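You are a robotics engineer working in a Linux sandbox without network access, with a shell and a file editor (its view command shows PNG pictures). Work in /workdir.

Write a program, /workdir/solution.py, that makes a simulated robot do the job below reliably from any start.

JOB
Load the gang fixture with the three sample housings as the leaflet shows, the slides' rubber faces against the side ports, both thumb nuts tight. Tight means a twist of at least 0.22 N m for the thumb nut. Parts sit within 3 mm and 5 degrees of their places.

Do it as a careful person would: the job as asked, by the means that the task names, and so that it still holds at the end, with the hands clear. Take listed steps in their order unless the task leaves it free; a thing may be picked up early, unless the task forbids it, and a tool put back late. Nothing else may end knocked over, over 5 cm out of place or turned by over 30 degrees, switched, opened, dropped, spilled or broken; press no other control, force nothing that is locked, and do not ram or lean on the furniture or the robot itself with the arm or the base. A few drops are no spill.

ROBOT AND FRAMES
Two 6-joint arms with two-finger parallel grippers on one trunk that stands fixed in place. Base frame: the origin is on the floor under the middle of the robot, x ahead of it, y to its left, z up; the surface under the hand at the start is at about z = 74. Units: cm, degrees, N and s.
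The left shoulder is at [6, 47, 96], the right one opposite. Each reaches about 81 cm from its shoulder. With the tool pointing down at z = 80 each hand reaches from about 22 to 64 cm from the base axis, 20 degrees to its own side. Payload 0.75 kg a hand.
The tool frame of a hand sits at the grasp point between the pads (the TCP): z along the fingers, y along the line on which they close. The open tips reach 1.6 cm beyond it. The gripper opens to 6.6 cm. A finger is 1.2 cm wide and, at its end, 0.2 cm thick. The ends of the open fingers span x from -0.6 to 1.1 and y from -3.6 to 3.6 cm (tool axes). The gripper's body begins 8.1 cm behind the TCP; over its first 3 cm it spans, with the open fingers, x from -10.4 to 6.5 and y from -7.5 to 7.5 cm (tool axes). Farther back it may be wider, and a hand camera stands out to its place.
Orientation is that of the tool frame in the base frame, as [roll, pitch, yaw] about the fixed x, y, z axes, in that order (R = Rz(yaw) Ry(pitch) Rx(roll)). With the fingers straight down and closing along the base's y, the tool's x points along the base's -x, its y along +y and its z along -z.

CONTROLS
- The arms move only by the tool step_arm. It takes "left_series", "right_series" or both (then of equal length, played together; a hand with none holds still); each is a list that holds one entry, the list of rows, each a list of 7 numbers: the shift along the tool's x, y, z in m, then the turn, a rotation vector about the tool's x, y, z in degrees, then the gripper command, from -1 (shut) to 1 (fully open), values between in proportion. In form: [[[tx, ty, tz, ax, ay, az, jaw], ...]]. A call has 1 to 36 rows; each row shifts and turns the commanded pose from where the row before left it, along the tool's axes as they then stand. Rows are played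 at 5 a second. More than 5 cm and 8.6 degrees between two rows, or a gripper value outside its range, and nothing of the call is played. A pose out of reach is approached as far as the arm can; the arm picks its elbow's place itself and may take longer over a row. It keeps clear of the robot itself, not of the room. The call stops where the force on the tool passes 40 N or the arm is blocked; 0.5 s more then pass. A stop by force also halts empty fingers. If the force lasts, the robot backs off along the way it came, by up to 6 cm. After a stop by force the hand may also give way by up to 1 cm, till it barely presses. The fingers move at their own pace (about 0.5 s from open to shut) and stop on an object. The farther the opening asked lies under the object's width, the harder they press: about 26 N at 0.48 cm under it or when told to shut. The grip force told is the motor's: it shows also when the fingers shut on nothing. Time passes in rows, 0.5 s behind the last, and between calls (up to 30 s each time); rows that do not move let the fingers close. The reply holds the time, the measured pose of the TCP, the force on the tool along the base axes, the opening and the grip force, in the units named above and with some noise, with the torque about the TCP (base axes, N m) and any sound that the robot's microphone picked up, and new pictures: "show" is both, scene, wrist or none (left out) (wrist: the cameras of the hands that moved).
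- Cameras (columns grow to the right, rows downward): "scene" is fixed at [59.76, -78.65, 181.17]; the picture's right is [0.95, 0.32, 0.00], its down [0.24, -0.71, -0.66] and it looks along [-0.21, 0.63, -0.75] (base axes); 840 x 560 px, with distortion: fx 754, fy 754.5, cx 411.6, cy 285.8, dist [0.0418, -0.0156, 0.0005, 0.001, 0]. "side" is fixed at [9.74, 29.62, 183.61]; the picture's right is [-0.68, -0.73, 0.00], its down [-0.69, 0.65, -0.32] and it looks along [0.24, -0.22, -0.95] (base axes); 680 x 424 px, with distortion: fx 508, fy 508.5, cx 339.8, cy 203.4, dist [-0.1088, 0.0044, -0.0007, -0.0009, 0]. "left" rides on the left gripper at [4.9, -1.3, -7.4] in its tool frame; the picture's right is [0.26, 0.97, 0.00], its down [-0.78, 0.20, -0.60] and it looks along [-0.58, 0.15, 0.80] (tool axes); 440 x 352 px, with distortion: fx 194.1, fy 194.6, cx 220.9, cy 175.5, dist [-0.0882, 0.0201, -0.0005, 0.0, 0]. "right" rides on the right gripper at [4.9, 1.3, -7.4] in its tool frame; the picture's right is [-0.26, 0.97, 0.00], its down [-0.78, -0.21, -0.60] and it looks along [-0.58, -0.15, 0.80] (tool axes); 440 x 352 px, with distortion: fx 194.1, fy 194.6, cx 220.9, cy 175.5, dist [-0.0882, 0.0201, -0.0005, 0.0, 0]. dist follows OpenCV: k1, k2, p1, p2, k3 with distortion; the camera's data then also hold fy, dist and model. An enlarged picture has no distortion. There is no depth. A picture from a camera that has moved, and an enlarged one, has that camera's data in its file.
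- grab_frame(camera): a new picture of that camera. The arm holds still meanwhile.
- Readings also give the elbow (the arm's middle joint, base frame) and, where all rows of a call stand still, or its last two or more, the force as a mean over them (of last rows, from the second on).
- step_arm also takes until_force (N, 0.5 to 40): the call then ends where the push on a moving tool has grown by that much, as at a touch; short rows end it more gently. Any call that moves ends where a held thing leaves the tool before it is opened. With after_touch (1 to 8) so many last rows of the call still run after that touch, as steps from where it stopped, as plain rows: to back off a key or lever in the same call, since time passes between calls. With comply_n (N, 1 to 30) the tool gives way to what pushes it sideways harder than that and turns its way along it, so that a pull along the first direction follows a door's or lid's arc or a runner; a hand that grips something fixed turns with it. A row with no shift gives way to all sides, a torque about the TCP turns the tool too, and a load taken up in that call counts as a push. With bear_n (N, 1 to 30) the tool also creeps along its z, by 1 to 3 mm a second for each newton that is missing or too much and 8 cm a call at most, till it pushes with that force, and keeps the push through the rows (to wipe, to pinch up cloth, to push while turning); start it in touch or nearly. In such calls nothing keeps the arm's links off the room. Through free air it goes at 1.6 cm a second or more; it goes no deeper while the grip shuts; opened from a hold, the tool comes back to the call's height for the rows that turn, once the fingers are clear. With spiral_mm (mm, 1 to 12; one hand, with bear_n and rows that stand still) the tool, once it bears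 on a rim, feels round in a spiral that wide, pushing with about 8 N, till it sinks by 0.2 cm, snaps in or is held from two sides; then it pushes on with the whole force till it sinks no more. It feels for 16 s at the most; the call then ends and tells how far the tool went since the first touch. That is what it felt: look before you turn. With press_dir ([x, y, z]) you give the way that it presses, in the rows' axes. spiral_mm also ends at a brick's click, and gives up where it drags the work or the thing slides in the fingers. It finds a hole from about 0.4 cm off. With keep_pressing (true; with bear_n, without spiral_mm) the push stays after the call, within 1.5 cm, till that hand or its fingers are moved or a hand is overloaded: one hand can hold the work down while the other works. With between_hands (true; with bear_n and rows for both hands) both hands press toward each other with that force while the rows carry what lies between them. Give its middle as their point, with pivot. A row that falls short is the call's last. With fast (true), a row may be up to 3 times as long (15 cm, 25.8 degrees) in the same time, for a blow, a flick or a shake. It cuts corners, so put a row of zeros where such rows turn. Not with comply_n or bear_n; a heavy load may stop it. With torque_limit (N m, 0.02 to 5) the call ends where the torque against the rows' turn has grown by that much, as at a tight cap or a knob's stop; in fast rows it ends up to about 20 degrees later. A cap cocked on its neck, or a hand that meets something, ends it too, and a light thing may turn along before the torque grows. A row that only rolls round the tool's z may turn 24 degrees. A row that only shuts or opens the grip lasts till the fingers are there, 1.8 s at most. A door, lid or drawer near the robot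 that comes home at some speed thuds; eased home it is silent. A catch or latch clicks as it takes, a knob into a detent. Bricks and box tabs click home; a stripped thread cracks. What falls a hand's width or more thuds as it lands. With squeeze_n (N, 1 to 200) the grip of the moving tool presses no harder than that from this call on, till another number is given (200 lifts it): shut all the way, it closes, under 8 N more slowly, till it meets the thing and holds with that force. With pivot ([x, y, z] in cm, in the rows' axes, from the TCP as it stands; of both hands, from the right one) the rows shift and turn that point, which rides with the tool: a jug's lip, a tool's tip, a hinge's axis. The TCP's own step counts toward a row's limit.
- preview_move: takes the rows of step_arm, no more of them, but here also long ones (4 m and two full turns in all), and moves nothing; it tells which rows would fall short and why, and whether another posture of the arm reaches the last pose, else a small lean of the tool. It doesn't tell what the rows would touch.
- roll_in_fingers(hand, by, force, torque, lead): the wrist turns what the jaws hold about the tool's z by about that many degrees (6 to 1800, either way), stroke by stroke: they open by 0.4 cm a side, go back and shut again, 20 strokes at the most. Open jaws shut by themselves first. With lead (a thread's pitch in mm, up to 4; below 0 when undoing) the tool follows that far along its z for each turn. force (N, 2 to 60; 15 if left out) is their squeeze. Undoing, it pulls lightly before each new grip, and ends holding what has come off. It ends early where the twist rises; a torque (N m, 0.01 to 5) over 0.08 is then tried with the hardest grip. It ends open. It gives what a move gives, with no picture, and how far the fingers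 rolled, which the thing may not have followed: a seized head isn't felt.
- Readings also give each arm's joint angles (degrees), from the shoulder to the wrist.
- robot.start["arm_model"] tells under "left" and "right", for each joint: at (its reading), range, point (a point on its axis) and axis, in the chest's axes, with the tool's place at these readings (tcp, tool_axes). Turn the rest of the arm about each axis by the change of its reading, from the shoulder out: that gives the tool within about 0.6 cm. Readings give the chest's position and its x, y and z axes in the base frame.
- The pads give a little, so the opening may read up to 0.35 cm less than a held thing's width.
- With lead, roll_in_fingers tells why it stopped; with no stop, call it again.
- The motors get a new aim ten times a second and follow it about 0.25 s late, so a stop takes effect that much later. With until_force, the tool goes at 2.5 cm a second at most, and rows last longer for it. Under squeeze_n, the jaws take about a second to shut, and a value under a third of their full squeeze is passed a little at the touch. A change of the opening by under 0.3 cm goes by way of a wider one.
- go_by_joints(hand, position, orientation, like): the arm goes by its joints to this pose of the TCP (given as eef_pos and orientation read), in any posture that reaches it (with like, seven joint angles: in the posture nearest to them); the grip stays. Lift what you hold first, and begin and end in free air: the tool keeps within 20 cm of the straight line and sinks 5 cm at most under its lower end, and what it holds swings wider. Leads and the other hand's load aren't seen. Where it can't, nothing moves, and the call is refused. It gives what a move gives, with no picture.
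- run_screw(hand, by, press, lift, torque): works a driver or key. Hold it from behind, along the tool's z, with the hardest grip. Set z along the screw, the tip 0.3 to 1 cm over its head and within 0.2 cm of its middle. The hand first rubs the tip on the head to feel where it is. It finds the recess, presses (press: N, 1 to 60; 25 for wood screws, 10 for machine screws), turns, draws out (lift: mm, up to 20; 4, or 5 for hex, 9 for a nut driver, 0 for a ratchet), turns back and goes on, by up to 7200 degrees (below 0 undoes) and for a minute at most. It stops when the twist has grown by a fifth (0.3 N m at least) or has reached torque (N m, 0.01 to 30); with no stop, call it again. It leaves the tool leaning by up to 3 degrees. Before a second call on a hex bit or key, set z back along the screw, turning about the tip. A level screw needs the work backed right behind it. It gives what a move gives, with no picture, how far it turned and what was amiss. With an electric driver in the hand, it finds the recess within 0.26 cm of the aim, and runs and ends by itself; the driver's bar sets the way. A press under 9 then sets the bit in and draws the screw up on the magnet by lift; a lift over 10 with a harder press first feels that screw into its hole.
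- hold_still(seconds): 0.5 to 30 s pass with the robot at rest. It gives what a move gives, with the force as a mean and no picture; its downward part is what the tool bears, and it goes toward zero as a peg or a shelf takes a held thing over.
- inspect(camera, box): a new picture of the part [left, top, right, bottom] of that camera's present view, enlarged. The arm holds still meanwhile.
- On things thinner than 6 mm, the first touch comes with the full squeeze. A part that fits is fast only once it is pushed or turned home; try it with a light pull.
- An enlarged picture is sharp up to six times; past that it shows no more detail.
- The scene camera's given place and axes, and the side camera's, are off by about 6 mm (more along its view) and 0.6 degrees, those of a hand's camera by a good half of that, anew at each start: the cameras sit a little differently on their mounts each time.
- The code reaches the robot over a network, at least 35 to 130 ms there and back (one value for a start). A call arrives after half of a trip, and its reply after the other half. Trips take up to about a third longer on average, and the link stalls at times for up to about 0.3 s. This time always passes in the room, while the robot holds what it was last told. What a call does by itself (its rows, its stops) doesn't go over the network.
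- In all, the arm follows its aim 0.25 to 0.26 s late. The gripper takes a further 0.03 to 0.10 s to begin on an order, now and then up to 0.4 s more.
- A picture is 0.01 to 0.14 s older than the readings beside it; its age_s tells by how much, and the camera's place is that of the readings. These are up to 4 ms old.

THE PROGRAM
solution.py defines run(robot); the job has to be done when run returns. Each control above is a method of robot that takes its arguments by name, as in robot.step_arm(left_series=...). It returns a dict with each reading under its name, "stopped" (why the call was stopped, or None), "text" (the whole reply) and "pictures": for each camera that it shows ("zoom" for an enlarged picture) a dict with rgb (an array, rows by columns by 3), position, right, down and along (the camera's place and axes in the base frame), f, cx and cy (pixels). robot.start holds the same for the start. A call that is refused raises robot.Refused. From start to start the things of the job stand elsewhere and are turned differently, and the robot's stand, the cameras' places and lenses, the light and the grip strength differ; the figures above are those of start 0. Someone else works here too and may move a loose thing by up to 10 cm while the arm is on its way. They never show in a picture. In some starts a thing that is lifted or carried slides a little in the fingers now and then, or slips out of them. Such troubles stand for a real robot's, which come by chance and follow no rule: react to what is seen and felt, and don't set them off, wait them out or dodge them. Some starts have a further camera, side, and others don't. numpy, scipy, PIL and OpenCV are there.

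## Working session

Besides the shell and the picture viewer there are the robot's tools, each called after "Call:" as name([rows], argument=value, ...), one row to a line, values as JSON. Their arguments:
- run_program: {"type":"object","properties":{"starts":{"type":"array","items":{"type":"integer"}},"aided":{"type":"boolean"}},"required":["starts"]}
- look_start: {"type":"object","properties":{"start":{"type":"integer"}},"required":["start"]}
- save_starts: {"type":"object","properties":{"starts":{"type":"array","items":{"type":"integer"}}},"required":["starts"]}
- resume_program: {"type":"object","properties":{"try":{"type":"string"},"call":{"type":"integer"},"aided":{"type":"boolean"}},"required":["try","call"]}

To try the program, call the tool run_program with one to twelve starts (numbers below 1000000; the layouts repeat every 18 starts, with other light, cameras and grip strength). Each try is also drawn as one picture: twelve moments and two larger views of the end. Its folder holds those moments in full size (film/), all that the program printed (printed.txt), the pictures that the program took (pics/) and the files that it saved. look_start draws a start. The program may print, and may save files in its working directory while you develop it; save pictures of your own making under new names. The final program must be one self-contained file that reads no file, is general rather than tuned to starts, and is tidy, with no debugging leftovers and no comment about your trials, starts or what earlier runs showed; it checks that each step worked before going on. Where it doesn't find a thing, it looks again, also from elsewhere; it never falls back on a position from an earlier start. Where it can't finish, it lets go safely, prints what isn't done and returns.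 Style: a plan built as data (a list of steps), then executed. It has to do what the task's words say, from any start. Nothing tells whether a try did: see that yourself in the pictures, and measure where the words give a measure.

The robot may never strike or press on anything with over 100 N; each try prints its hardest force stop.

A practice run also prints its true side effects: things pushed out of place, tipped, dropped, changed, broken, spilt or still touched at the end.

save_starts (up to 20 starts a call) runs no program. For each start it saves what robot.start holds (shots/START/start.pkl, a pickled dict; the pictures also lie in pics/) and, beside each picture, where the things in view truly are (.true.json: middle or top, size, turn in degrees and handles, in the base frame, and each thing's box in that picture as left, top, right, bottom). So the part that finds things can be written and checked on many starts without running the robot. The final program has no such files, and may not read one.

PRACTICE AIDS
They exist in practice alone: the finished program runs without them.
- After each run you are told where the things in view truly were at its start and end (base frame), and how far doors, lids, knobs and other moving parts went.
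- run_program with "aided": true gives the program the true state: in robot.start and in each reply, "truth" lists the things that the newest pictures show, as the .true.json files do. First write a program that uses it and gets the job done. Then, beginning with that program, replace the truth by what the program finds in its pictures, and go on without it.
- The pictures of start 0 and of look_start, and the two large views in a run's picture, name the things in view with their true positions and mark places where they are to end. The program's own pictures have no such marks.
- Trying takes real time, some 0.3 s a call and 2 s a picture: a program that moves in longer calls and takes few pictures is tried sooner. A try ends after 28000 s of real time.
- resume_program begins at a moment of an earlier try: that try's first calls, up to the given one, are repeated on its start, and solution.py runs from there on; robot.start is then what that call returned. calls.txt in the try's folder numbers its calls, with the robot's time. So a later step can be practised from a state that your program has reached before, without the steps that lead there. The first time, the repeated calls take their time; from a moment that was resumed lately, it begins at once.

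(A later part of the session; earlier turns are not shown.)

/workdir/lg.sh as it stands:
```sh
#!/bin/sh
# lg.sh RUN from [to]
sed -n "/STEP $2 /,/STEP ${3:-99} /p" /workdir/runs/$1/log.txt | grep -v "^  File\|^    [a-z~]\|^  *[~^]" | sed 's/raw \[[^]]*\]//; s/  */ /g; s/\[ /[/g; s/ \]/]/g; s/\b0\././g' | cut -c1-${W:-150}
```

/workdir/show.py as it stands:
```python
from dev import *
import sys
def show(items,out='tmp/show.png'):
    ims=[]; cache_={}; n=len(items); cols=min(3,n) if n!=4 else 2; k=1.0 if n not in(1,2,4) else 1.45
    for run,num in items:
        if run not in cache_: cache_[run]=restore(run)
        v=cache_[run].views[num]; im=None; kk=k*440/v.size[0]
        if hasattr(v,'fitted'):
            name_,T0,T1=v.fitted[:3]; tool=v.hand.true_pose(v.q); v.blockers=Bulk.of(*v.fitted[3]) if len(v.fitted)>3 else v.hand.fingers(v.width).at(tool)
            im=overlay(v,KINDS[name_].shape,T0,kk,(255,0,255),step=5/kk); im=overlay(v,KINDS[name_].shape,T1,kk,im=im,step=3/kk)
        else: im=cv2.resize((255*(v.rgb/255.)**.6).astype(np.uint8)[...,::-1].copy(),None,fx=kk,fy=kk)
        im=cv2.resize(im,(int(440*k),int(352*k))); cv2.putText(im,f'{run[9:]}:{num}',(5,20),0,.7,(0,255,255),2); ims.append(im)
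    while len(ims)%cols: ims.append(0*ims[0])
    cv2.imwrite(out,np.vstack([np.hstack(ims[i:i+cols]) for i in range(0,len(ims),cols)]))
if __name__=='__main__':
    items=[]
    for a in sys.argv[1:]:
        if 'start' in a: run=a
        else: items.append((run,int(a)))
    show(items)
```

```bash
cd /workdir && python3 show.py 040_start45 148 149 150 152; W=150 ./lg.sh 040_start45 12 14 | grep -a 'carry\|put off\|TRUTH\|!!'; W=150 ./lg.sh 040_start45 6 9 | grep -a 'carry\|put off\|TRUTH\|!!'
```

```text
 carry right sleeve [10.07 -22.81 .] to right sleeve [-.97 -9. 9.3] sweep None tilt 20 yaw 90 w 2.8 cost 8.73 t 1395.0
 put off .12 .02
 TRUTH sleeve centre [-1. -8.9 10.3] believed [-.97 -9. 10.23] foot 9.3 yaw -177.0 tilt 0
 carry left sleeve [-.97 -9. 9.3] to left sleeve [-.97 9. 9.3] sweep None tilt 10 yaw 90 w 2.8 cost .8 t 1164.5
 put off .13 .16
 TRUTH sleeve centre [-1. 9.1 10.3] believed [-.97 9. 10.23] foot 9.3 yaw -167.0 tilt 0
 carry right sleeve [-14.01 -30.26 .] to middle sleeve [-.97 . 9.3] sweep None tilt 35 yaw 90 w 2.8 cost 6.15 t 1430.7
 put off .13 .1
 TRUTH sleeve centre [-1.1 .1 10.3] believed [-.97 . 10.23] foot 9.3 yaw -49.0 tilt 0
 carry left housing [8.13 22.83 .03] to right housing [-1.5 -9. 2.2] sweep None tilt 8 yaw 90 w 3.08 cost .61 t 529.5
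 put off .06 .54
 TRUTH housing centre [-1.5 -8.9 7.4] believed [-1.48 -9. 7.38] foot 2.2 yaw 180.0 tilt 0
 carry left housing [.72 36.92 .07] to middle housing [-1.5 . 2.2] sweep None tilt 0 yaw 90 w 3.08 cost .28 t 560.4
 TRUTH housing centre [-1.6 . 11.8] believed [-1.63 .1 11.92] foot 5.9 yaw 180.0 tilt 5
 TRUTH housing centre [-1.5 -8.9 7.4] believed [-1.63 .1 11.92] foot 2.2 yaw 180.0 tilt 0
 TRUTH housing centre [-3.5 46.3 5.2] believed [-1.63 .1 11.92] foot .0 yaw -6.0 tilt 0
!! load: the housing has slid in the fingers t 577.4
 carry left housing [-2.16 .14 6.77] to middle housing [-1.5 . 2.2] sweep None tilt 6 yaw 90 w 3.08 cost .17 t 579.6
 put off .21 1.98
 TRUTH housing centre [-1.6 -.1 7.4] believed [-1.48 . 7.38] foot 2.2 yaw 180.0 tilt 0
 carry left housing [-3.48 46.2 .08] to left housing [-1.5 9. 2.2] sweep None tilt 8 yaw 90 w 3.08 cost 2.12 t 597.0
 TRUTH housing centre [.4 37.5 2.5] believed [-3.47 46.34 5.22] foot -.3 yaw -47.0 tilt 93
 TRUTH housing centre [-1.6 -.1 7.4] believed [-3.47 46.34 5.22] foot 2.2 yaw 180.0 tilt 0
 TRUTH housing centre [-1.5 -8.9 7.4] believed [-3.47 46.34 5.22] foot 2.2 yaw 180.0 tilt 0
!! load: the left arm was stopped: stopped in row 10 (left hand): the held thing left the tool; the commanded pose is now the measured one t 614.7
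!! a housing has left the fingers t 615.8
 TRUTH housing centre [.4 37.5 2.5] believed [.56 37.56 3.19] foot -.3 yaw -47.0 tilt 93
 TRUTH housing centre [-1.6 -.1 7.4] believed [.56 37.56 3.19] foot 2.2 yaw 180.0 tilt 0
 TRUTH housing centre [-1.5 -8.9 7.4] believed [.56 37.56 3.19] foot 2.2 yaw 180.0 tilt 0
 carry left housing [4.32 40.94 4.35] to None [-1.02 39.49 .] sweep None tilt 60 yaw 0 w 3.7 cost 17.21 t 635.3
 TRUTH housing centre [-1.4 39.7 8.3] believed [-1.44 39.78 8.33] foot 2.5 yaw -150.0 tilt 10
 TRUTH housing centre [-1.6 -.1 7.4] believed [-1.44 39.78 8.33] foot 2.2 yaw 180.0 tilt 0
 TRUTH housing centre [-1.5 -8.9 7.4] believed [-1.44 39.78 8.33] foot 2.2 yaw 180.0 tilt 0
!! load: the housing has slid in the fingers t 659.5
 carry left housing [-2.14 40.54 3.25] to None [1.98 36.49 .] sweep None tilt 49 yaw 0 w 3.7 cost 10.53 t 661.6
 TRUTH housing centre [1.9 36.3 5.2] believed [1.93 36.36 5.21] foot .0 yaw -149.0 tilt 0
 carry left housing [1.89 36.36 .03] to left housing [-1.5 9. 2.2] sweep None tilt 8 yaw 90 w 3.08 cost .52 t 675.0
 put off .22 2.05
 TRUTH housing centre [-1.4 9. 7.4] believed [-1.48 9. 7.38] foot 2.2 yaw 180.0 tilt 0
```

View /workdir/tmp/show.png

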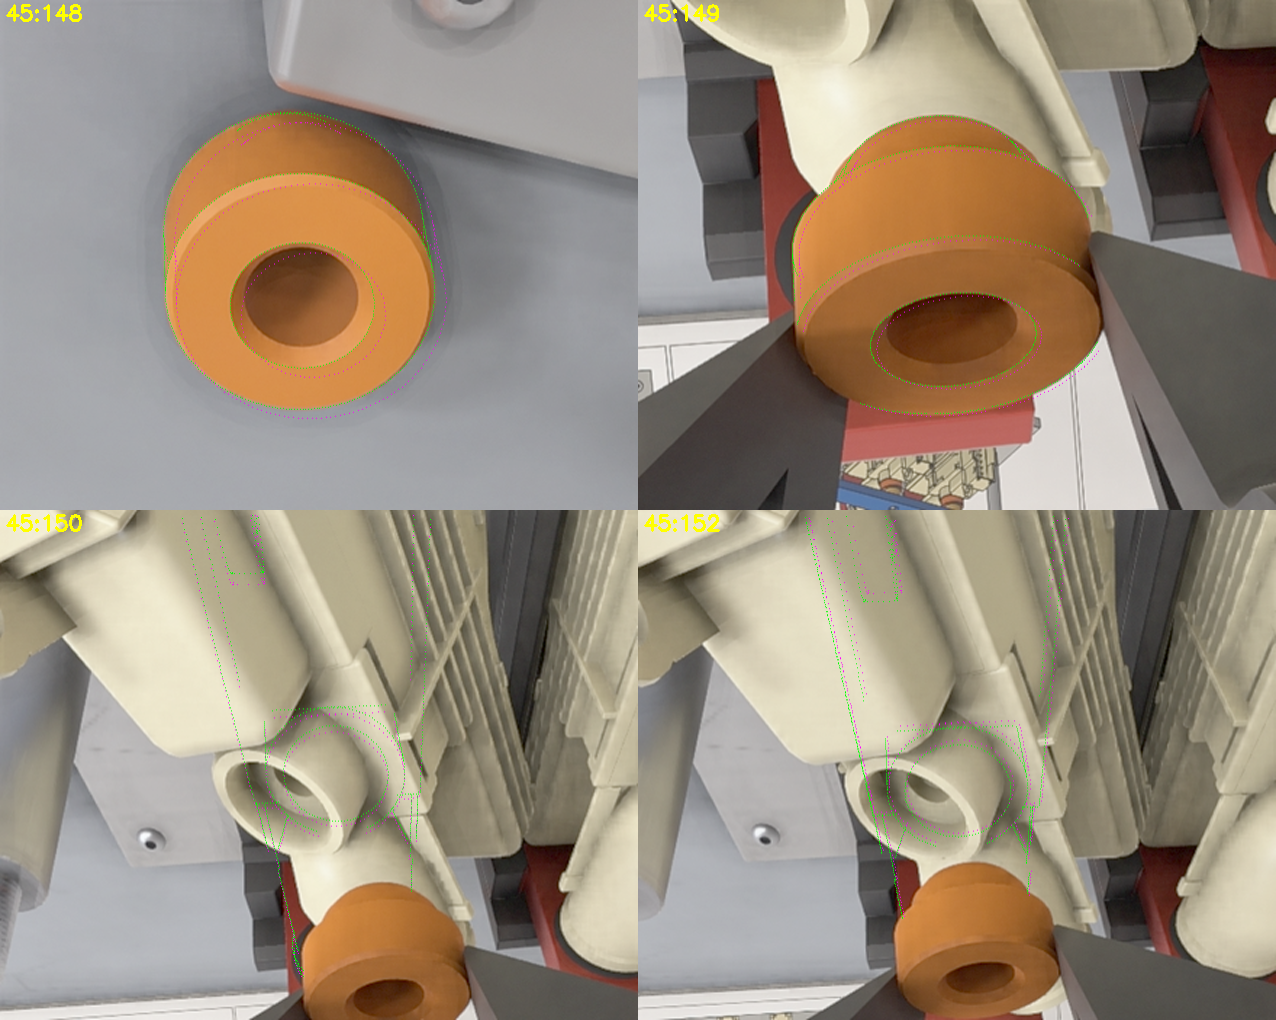

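```bash
cd /workdir && wc -l src/*.py && ls && df -h . | tail -1 && nproc && free -g
```

```text
   122 src/a_geom.py
   339 src/b_fit.py
   286 src/c_models.py
   140 src/d_find.py
   215 src/e_arm.py
    79 src/f_hand.py
    94 src/g_plan.py
   238 src/h_bench.py
   139 src/i_moves.py
   359 src/j_skills.py
   228 src/k_job.py
  2239 total
build.sh
dev.py
e1.py
e2.py
ed.py
finger.py
fixmodel.py
housing.py
housing2.py
housing3.py
hv.py
ins.py
lg.sh
mont.py
parts.py
pics
resume.sh
runs
shots
show.py
solution.py
src
src_ctx11
src_ctx12
src_ctx6
src_ctx7
src_ctx9
start0
t1.py
t10.py
t11.py
t12.py
t13.py
t14.py
t15.py
t16.py
t17.py
t18.py
t19.py
t2.py
t20.py
t21.py
t22.py
t23.py
t24.py
t25.py
t26.py
t27.py
t28.py
t3.py
t30.py
t31.py
t32.py
t33.py
t34.py
t35.py
t36.py
t37.py
t38.py
t39.py
t4.py
t40.py
t41.py
t42.py
t43.py
t44.py
t45.py
t46.py
t47.py
t48.py
t49.py
t5.py
t50.py
t51.py
t52.py
t53.py
t54.py
t55.py
t56.py
t57.py
t58.py
t59.py
t6.py
t7.py
t8.py
t9.py
tab.py
tmp
tr.sh
vis.py
x1.py
x10.py
x11.py
x12.py
x13.py
x14.py
x15.py
x16.py
x2.py
x3.py
x4.py
x5.py
x6.py
x7.py
x8.py
x9.py
xlib.py
xlog.py
/dev/vda        252G  3.8G   78G   5% /
2
               total        used        free      shared  buff/cache   available
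Mem:               3           0           3           0           0           3
Swap:              0           0           0
```

```bash
cd /workdir && cat src/d_find.py src/h_bench.py
```

```text
# ---------------------------------------------------------------- finding things by colour and shape

TABLE_EDGE = -25.0
WORK_AREA = np.array([[TABLE_EDGE, -52], [32, 49]])


def grid(area, step):
    """Points on the table, step apart."""
    x, y = np.meshgrid(*(np.arange(low, high, step) for low, high in np.transpose(area)))
    return np.stack([x.ravel(), y.ravel(), np.zeros(x.size)], 1)


def table_colour(views):
    points = grid(WORK_AREA * [0.8, 0.9], 2.0)
    seen = [sample(view.rgb, view.project(points[view.sees(points)])) for view in views if view.sees(points).any()]
    return np.log(np.percentile(np.vstack(seen), 58, axis=0) + 8).astype(np.float32)


class Evidence:
    """Where some pictures show the colour of a kind of thing that rests in a given way."""

    def __init__(self, kind, rest, views):
        self.kind, self.rest, self.views, self.images = kind, rest, views, []
        self.inside, self.beside = kind.probes(rest)
        for view in views:
            image = kind.tint(view.colours(view.hand.table_colour))
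            pixels = np.stack(np.meshgrid(*(np.linspace(0, n - 1, n // 6) for n in view.size)), -1)
            ends = view.on_level(pixels, self.inside[:, 2].mean()).reshape(-1, 3)
            hidden = view.blockers.hides(view.eye, ends).reshape(pixels.shape[:2])
            image[cv2.resize(hidden.astype(np.float32), tuple(view.size)) > 0.2] = np.nan
            self.images.append(np.pad(image, 1, constant_values=np.nan))

    def at(self, points):
        """For each picture, how well these points show the colour; NaN where it doesn't show them."""
        values = []
        for view, image in zip(self.views, self.images):
            pixels = np.clip(view.project(points) + 1.5, 0, view.size + 1).astype(int)
            values.append(image[pixels[..., 1], pixels[..., 0]])
        return np.array(values)

    def cover(self, points):
        values = self.at(points)
        counts = np.isfinite(values).sum(0)
        shares = np.nansum(values, 0) / (counts + 0.01)
        return (shares ** 2.5).sum(-1) / np.sqrt((counts > 0).sum(-1) * points.shape[-2] + 0.01)

    def rate(self, places):
        """How well the colour fills the thing at these places, less how much of it lies beside."""
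        spill = np.nan_to_num(np.fmin.reduce(self.at(apply_each(places, self.beside))))
        return self.cover(apply_each(places, self.inside)) - spill.mean(-1)

    def search(self, area, count):
        """The best few distinct poses in which the thing could rest within the area, with their ratings."""
        kind, random = self.kind, np.random.default_rng(0)
        step, widest = min(0.45 + 0.06 * kind.size, 1.5), (20 if kind is LEAFLET else 180)
        seeds = grid(area, step)
        covers = self.cover(seeds[:, None] + self.inside[:10] * UP)
        seeds = seeds[covers > max(0.1, np.sort(covers)[-500:][0])]
        turning = len(kind.symmetries) < 3 or abs(self.rest[2, 2]) < 0.9
        turn_step = (10 if kind.size > 20 else 20 if kind.size > 5 else 45) * turning
        places = pose(seeds[:, None], rot_z(np.arange(-widest, widest, turn_step) if turning else [0.0])).reshape(-1, 4, 4)
        ratings = np.concatenate([[]] + [self.rate(places[k:k + 1000]) for k in range(0, len(places), 1000)])
        found = []
        while len(found) < count and ratings.max(initial=0) > 0.1:
            first = T = places[ratings.argmax()]
            for scale in (1, 0.7, 0.4, 0.2):
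                steps = np.vstack([np.zeros(4), scale * random.normal(size=(30, 4))])
                trials = T @ pose(steps[:, :3] * [0.6 * step, 0.6 * step, 0], rot_z(steps[:, 3] * turn_step / 2))
                rated = self.rate(trials)
                T = trials[rated.argmax()]
            found.append((float(rated.max()), T @ self.rest))
            for near in (first, T):
                alike = abs(places[:, :3, 0] @ near[:3, 0]) > 0.8
                ratings[alike & (np.linalg.norm(places[:, :3, 3] - near[:3, 3], axis=1) < 2.1 * step)] = 0
        return found


def nearness(eye, points):
    return np.minimum(1, 34 / np.linalg.norm(points - eye, axis=-1)) ** 3


def nearest_views(views, points):
    return sorted(views, key=lambda view: -(view.sees(points) * nearness(view.eye, points)).sum())[:4]


def recognise(kind, area, views, others, level=0.0, enough=0.9):
    """A score and the pose for the most convincing thing of a kind that the views show clear of the others."""
    best, best_score, best_rating = None, 0.0, 0.0
    shift, swing = 0.3 + 0.025 * kind.size, 3 + 3 * (kind.size < 20) + 8 * (kind.size < 5)
    for rest in shifted(np.array(kind.rests), level * UP):
        evidence = Evidence(kind, rest, views)
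        for rating, rough in evidence.search(area, 8 if kind.size < 40 else 14):
            if rating < best_rating - 0.1:
                break
            near = nearest_views(views, apply(rough @ inverse(rest), evidence.inside))
            for flip in (0, 180) if kind is HOUSING or abs(rest[2, 2]) < 0.5 else (0,):
                start = twisted(rough, np.r_[0, 0, 0, 0, 0, flip], apply(rough, kind.shape.middle))
                fit = fit_shape(near, kind.shape, start, [shift, shift, 0.3, 0.4, 0.4, swing], tries=100)
                place = fit.T @ inverse(rest)
                rating, convincing = float(evidence.rate(place[None])[0]), fit.share > 0.55 and fit.count > 20
                score = fit.share + 0.3 * rating - 0.3 * (not convincing)
                clear = (others.gaps(apply(place, evidence.inside), 1) < 0).mean() < 0.15
                if score > 0.7 and clear: log("   candidate", kind.name, fit.T[:3, 3], round(heading(fit.T[:, 0])), rating, fit.share, fit.count, score, clear)
                if clear and score > best_score:
                    flat = pose(place[:3, 3] * [1, 1, place[2, 3] > 0], rot_z(heading(place[:, 0])))
                    best, best_score, best_rating = flat @ rest, score, rating * convincing
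        if best_score > enough:
            break
    return best_score, best


def judge(kind, T, views):
    """A score and the fitted pose for a thing that lies about as in pose T."""
    views = nearest_views(views, apply(T, kind.shape.corners))
    fit = fit_shape(views, kind.shape, T, [0.25, 0.25, 0.3, 3, 3, 3], tries=100)
    rating = float(Evidence(kind, fit.T, views).rate(pose()[None])[0])
    log("   judge", kind.name, fit.T[:3, 3], rating, fit.share, fit.count)
    return fit.share + 0.3 * rating - 0.3 * (fit.count < 20 or rating < 0.1), fit.T


def recognise_aslant(kind, T, views):
    """A score and the pose for a thing that leans on something, somewhere about the pose T."""
    near, middle = nearest_views(views, apply(T, kind.shape.corners)), apply(T, kind.shape.middle)
    return judge(kind, hunt_shape(near, kind.shape, T, np.diag([0.4, 0.4, 0.6, 90, 90, 50]), middle).T, views)


RUBBER = 1.2 * circle(8) @ rot_y(90) + [-0.66, 0, 7]


def rubber_shown(T, views):
    """From -1 (red) to 1 (black): what the views show where a slide in this pose has its rubber."""
    spot, votes = apply(T, RUBBER), [0.0]
    for view in views:
        seen = view.sees(spot) & (unit(spot - view.eye) @ T[:3, 0] > 0.25)
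        if seen.any():
            colours = view.colours(view.hand.table_colour)
            votes += list(sample(NUT.tint(colours) - SLIDE.tint(colours), view.project(spot[seen])).ravel())
    return float(np.mean(votes))


# ---------------------------------------------------------------- the bench as the robot knows it

SHELF_EDGE = 53
WALLS = Bulk([box_corners((-60, 45), (61, 70), (0, 90)), box_corners((-60, -12.5), (SHELF_EDGE, 70), (0, 90))])
UNSURVEYED = Bulk([box_corners((-26, 45), (-66, 60), (0, 15)),
                   np.vstack([box_corners((9, 45), (-45, 45), (0,)), box_corners((24, 45), (-45, 45), (27,))])])
ROBOT_PLATE = Bulk([box_corners((-20, 17.8), (-65, 65), (77, 83.6))])


INVENTORY = {HOUSING: 3, SLIDE: 3, BAR: 1, LEAFLET: 1, SLEEVE: 3, NIPPLE: 3, NUT: 2, NIPPLE_HOLDER: 1}


class Thing:
    """A thing on the bench. Its surety is the evidence so far that it does not lie the other way round."""

    SURE = 0.3

    def __init__(self, kind, T):
        self.kind, self.T, self.missing, self.mishaps = kind, T, False, 0
        self.surety = self.SURE if kind.size > 5 else 0.1 * (T[2, 2] > 0.9)
        self.held = self.grip = self.seat = self.wrench = None

    def lost(self, why):
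        """Note that the thing's place is no longer known; gives the trouble to raise."""
        if self.seat and self.seat.thing is self:
            self.seat.thing = None
        self.held, self.seat, self.missing = None, None, True
        return Trouble(f"a {self.kind.name} {why}")

    @property
    def middle(self):
        return apply(self.T, self.kind.shape.middle)

    @property
    def corners(self):
        return apply(self.T, self.kind.shape.corners)


class Bench:
    """Keeps track of the things, and moves the hands among them to look."""

    def __init__(self, robot):
        self.hands = [Hand(robot, side) for side in ("left", "right")]
        self.things, self.views, self.surveyed = [Thing(FIXTURE, pose())], [], False
        self.random = np.random.default_rng(1)

    def all(self, kind):
        return [thing for thing in self.things if thing.kind is kind]

    def bulk(self, without=()):
        return sum((thing.kind.shape.bulk.at(thing.T) for thing in self.things
                    if thing not in without and not thing.missing), Bulk())

    def room(self):
        return WALLS + ROBOT_PLATE.at(self.hands[0].base())

    def terrain(self, without=(), unknown=True):
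        bulk = self.bulk(without) + self.room()
        return Terrain(bulk + UNSURVEYED if unknown and not self.surveyed else bulk)

    def expose(self, views, without=()):
        """Give the views their cameras' true places, and all that may hide something in them."""
        others = self.bulk(without)
        for view in views:
            tool = view.hand.true_pose(view.q)
            view.T, view.blockers = tool @ view.hand.mount, view.hand.fingers(view.width).at(tool) + others
        return views

    def travel(self, hand, goal):
        """Take a hand through free air to these joint readings, after the other hand has made room."""
        for other in self.hands:
            if other is not hand and abs(other.q - other.rest).max() > 8:
                self.travel_alone(other, other.rest)
        self.travel_alone(hand, goal)

    def travel_alone(self, hand, goal):
        if not hand.in_step:
            hand.synchronise()
        hand.follow(find_route(hand, goal, self.terrain([hand.load])), 3.6)

    def viewpoints(self, hand, lowest):
        """Some random joint readings, with their tool poses, at which the hand looks down from free air."""
        q = self.random.uniform([-75, 2, 30, -55, 22, -130], [75, 55, 120, 55, 112, 130], (20000, 6))
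        tools = hand.true_pose(q)
        cameras = tools @ hand.mount
        keep = (abs(tools[:, 2, 3] - lowest - 5) < 5) & (tools[:, 2, 2] < -0.6) & (cameras[:, 2, 2] < -0.55)
        keep &= (abs(tools[:, 1, 3]) < 45) & (tools[:, 0, 3] > -32) & (q < hand.HIGH).all(1)
        keep[keep] = self.terrain().gaps(tools[keep], gripper(hand.sign, hand.OPEN).body, 2)[0] > 3
        return q[keep], tools[keep]

    def calibrate(self, hand):
        """Look at the fixture from several sides till the arm's true kinematics are known."""
        if hand is not self.hands[0]:
            hand.stand = self.hands[0].base()
        views, failures, centre = [], 0, 3 * UP
        for _ in range(24):
            q, tools = self.viewpoints(hand, 28 if len(hand.sightings) < 2 else 20)
            shown = hand.would_see(tools, FIXTURE.probes(pose())[0] * (1.0 if hand.sightings else 1.6)).mean(1)
            J = hand.slopes(q, centre) / np.repeat([0.06, 0.15], 3)[:, None]
            gains = np.linalg.slogdet(np.eye(6) + J @ hand.doubt @ np.swapaxes(J, 1, 2))[1] * bool(hand.sightings)
            gains += 8 * shown - 0.1 * np.linalg.norm(tools[:, :3, 3] - centre, axis=1) - abs(q - hand.q).max(1) / 120
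            self.travel(hand, q[gains.argmax()])
            views.append(hand.snap())
            if len(views) == 1:
                hand.learn_mount(views)
            hand.table_colour = table_colour(self.expose(views, self.things))
            if hand.sightings:
                fit = fit_shape(views[-1:], FIXTURE.shape, pose(), hand.spread(hand.q, centre), centre, tries=150)
            else:
                fit = self.first_sighting(views[-1], centre)
            log(hand.side, "calibration view", hand.q, fit.share, fit.count)
            if fit.share > 0.55 and fit.count > 100:
                hand.sight(views[-1], fit)
                failures = 0
            elif (failures := failures + 1) % 3 == 0:
                hand.sightings = []
                hand.calibrate()
            if len(hand.sightings) == 7:
                hand.learn_mount(views)
                hand.calibrate()
                hand.keep_elbow_within(SHELF_EDGE - 5.5)
                self.views += views
                return
        raise Trouble(f"the {hand.side} camera does not find the fixture")

    def first_sighting(self, view, centre):
        """Search a whole picture for the fixture: roughly by its dark nests, then by its edges."""
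        places = grid([[-20, -25], [20, 25]], 1.0)
        place = places[Evidence(NEST_BLOCK, pose(), [view]).rate(pose(places)).argmax()]
        ray, spread = unit(place + centre - view.eye), np.diag([1, 1, 1, 2, 2, 3.0]) ** 2
        spread[:3, :3] += 4 * np.outer(ray, ray)
        fits = [fit_shape([view], FIXTURE.shape, pose(start), spread, start + centre, tries=200)
                for start in place + grid([[-6, -7.5], [7, 8]], 3.0)]
        return max(fits, key=lambda fit: fit.share * (fit.count > 100))

    def scan(self, hand, area, count, earlier=()):
        """Take pictures of an area of the table, each of what the ones before have shown least."""
        points = grid(area, max(1.5, np.ptp(area, axis=0).max() / 18))
        points[:, 2] = self.terrain(unknown=False).heights(points) + 1
        points = points[points[:, 2] < (14 if self.surveyed else 2.5)]
        views, tried = list(earlier), np.zeros(len(points))
        for _ in range(count):
            seen = sum(view.sees(points) * nearness(view.eye, points) for view in self.expose(views))
            q, tools = (part[:600] for part in self.viewpoints(hand, 19))
            shown = hand.would_see(tools, points) * nearness((tools @ hand.mount)[:, None, :3, 3], points)
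            best = (shown @ np.exp(-seen - tried) * (1 - abs(q - hand.q).max(1) / 600)).argmax()
            self.travel(hand, q[best])
            views.append(hand.snap())
            tried += shown[best] / 2
        return views[len(earlier):]

    def survey(self):
        """Look over the table, again and from elsewhere if need be, till all things on it are known."""
        for needed in (0.7, 0.65, 0.6):
            for hand in self.hands:
                half = np.array([[-24.0, -10], [24, 50]]) * [1, -hand.sign]
                self.views += self.scan(hand, np.sort(half, axis=0), 5, self.views)
            for kind, count in INVENTORY.items():
                area = [[10, -20], [32, 20]] if kind is LEAFLET else WORK_AREA
                while len(self.all(kind)) < count:
                    score, T = recognise(kind, area, self.expose(self.views), self.bulk())
                    if score < needed:
                        break
                    self.things.append(Thing(kind, T))
            missing = [kind for kind, count in INVENTORY.items() if len(self.all(kind)) < count]
            if not missing:
                break
        if any(kind.grips for kind in missing):
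            raise Trouble("not all found: " + ", ".join(kind.name for kind in missing))
        for slide in self.all(SLIDE):
            self.find_rubber(slide, self.views)
        slides = np.array([slide.T for slide in self.all(SLIDE)])
        self.things.append(Thing(SLIDE_HOLDER, pose(slides[:, :3, 3].mean(0) * [1, 1, 0], slides[0, :3, :3])))
        self.surveyed = True

    def search(self, thing, seats):
        """Look for a missing thing in ever wider areas around its last known place, and in these seats."""
        kind, views, last = thing.kind, [], thing.middle
        hands = sorted(self.hands, key=lambda hand: norm(apply(hand.base(), hand.shoulder) - last))
        others = self.bulk(self.all(HOLDERS.get(kind)))
        for radius, counts, needed in ((8, (2, 0), 0.9), (14, (2, 2), 0.85), (28, (4, 3), 0.8), (99, (5, 5), 0.75)):
            area = np.clip([last[:2] - radius, last[:2] + radius], *WORK_AREA)
            for hand, count in zip(hands, counts):
                views += self.scan(hand, area, 0 if hand.load else count, views)
            found = [recognise(kind, area, self.expose(views), others, enough=np.inf)]
            if found[0][0] < 1:
                found += [recognise(kind, area, views, others, level, np.inf) for level in self.ledges(kind, area)]
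                likely = [thing.T] + [T for score, T in found[:2] if score > 0.2 and kind.size > 5]
                found += [recognise_aslant(kind, T, views) for T in likely] + [judge(kind, seat.T, views) for seat in seats]
            log("   search", kind.name, radius, [round(pair[0], 2) for pair in found])
            for score, T in sorted(found, key=lambda pair: -pair[0])[:2]:
                if 0.65 < score < 1:
                    views += self.expose([self.look_at(apply(T, kind.shape.corners))])
                    score = judge(kind, T, views)[0]
                if score > needed:
                    log("   found", T[:3, 2:].T.ravel())
                    thing.T, thing.missing = T, False
                    thing.surety = Thing.SURE * (self.find_rubber(thing, views, ends=2) if kind is SLIDE else kind.size > 5)
                    return
        raise Trouble(f"a {kind.name} is not to be found", 5)

    def look_at(self, points, along=-UP, without=()):
        """An enlarged picture of these points, by the hand that can best look at them about along this direction."""
        middle, bulk, choices = points.mean(0), self.bulk(without), []
        for hand in self.hands:
            q, tools = self.viewpoints(hand, 17)
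            eyes = (tools @ hand.mount)[:, :3, 3]
            merits = hand.would_see(tools, spread_out(points, 12)).mean(1) * nearness(eyes, middle) * (1 + unit(middle - eyes) @ along)
            choices += [(merits[k] * (1.1 - bulk.hides(eyes[k], points).mean()), hand, q[k]) for k in np.argsort(-merits)[:25] if not hand.load]
        _, hand, q = max(choices, key=lambda choice: choice[0])
        self.travel(hand, q)
        return hand.snap(middle + 1.2 * (points - middle))

    def ledges(self, kind, area):
        """The heights of the flat tops in an area that a thing may have fallen on, and on which it would show."""
        heights = self.terrain().heights(grid(area, 0.5))
        levels = (PLATE,) if kind is NUT else (PLATE, FLOOR, 3.2)
        return [level for level in levels if (abs(heights - level) < 0.4).sum() > 30]

    def find_rubber(self, slide, views, ends=1):
        """Turn a slide's pose so that its rubber lies where the views show it; says whether they do show it."""
        self.expose(views, [slide])
        poses = [slide.T @ end @ pose(R=rot_z(yaw)) for end in (pose(), end_over(10.6))[:ends] for yaw in (0, 180)]
        shown = np.array([rubber_shown(T, views) for T in poses])
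        slide.T = poses[(np.minimum(shown, 0.6) + 0.3 * np.maximum(shown, 0) + [0.1 * T[2, 2] for T in poses]).argmax()]
        log("   rubber", shown, slide.T[:3, :3:2].T.ravel())
        return shown.max() > 0.3

    def look_for_rubber(self, slide):
        """Look at a standing slide from both sides, to see on which face and at which end its rubber is."""
        views = []
        for face in (slide.T, slide.T @ pose(R=rot_z(180))):
            views.append(self.look_at(slide.corners, 3 * face[:3, 0], [slide]))
            if self.find_rubber(slide, views, ends=2):
                break
        slide.surety = Thing.SURE
```

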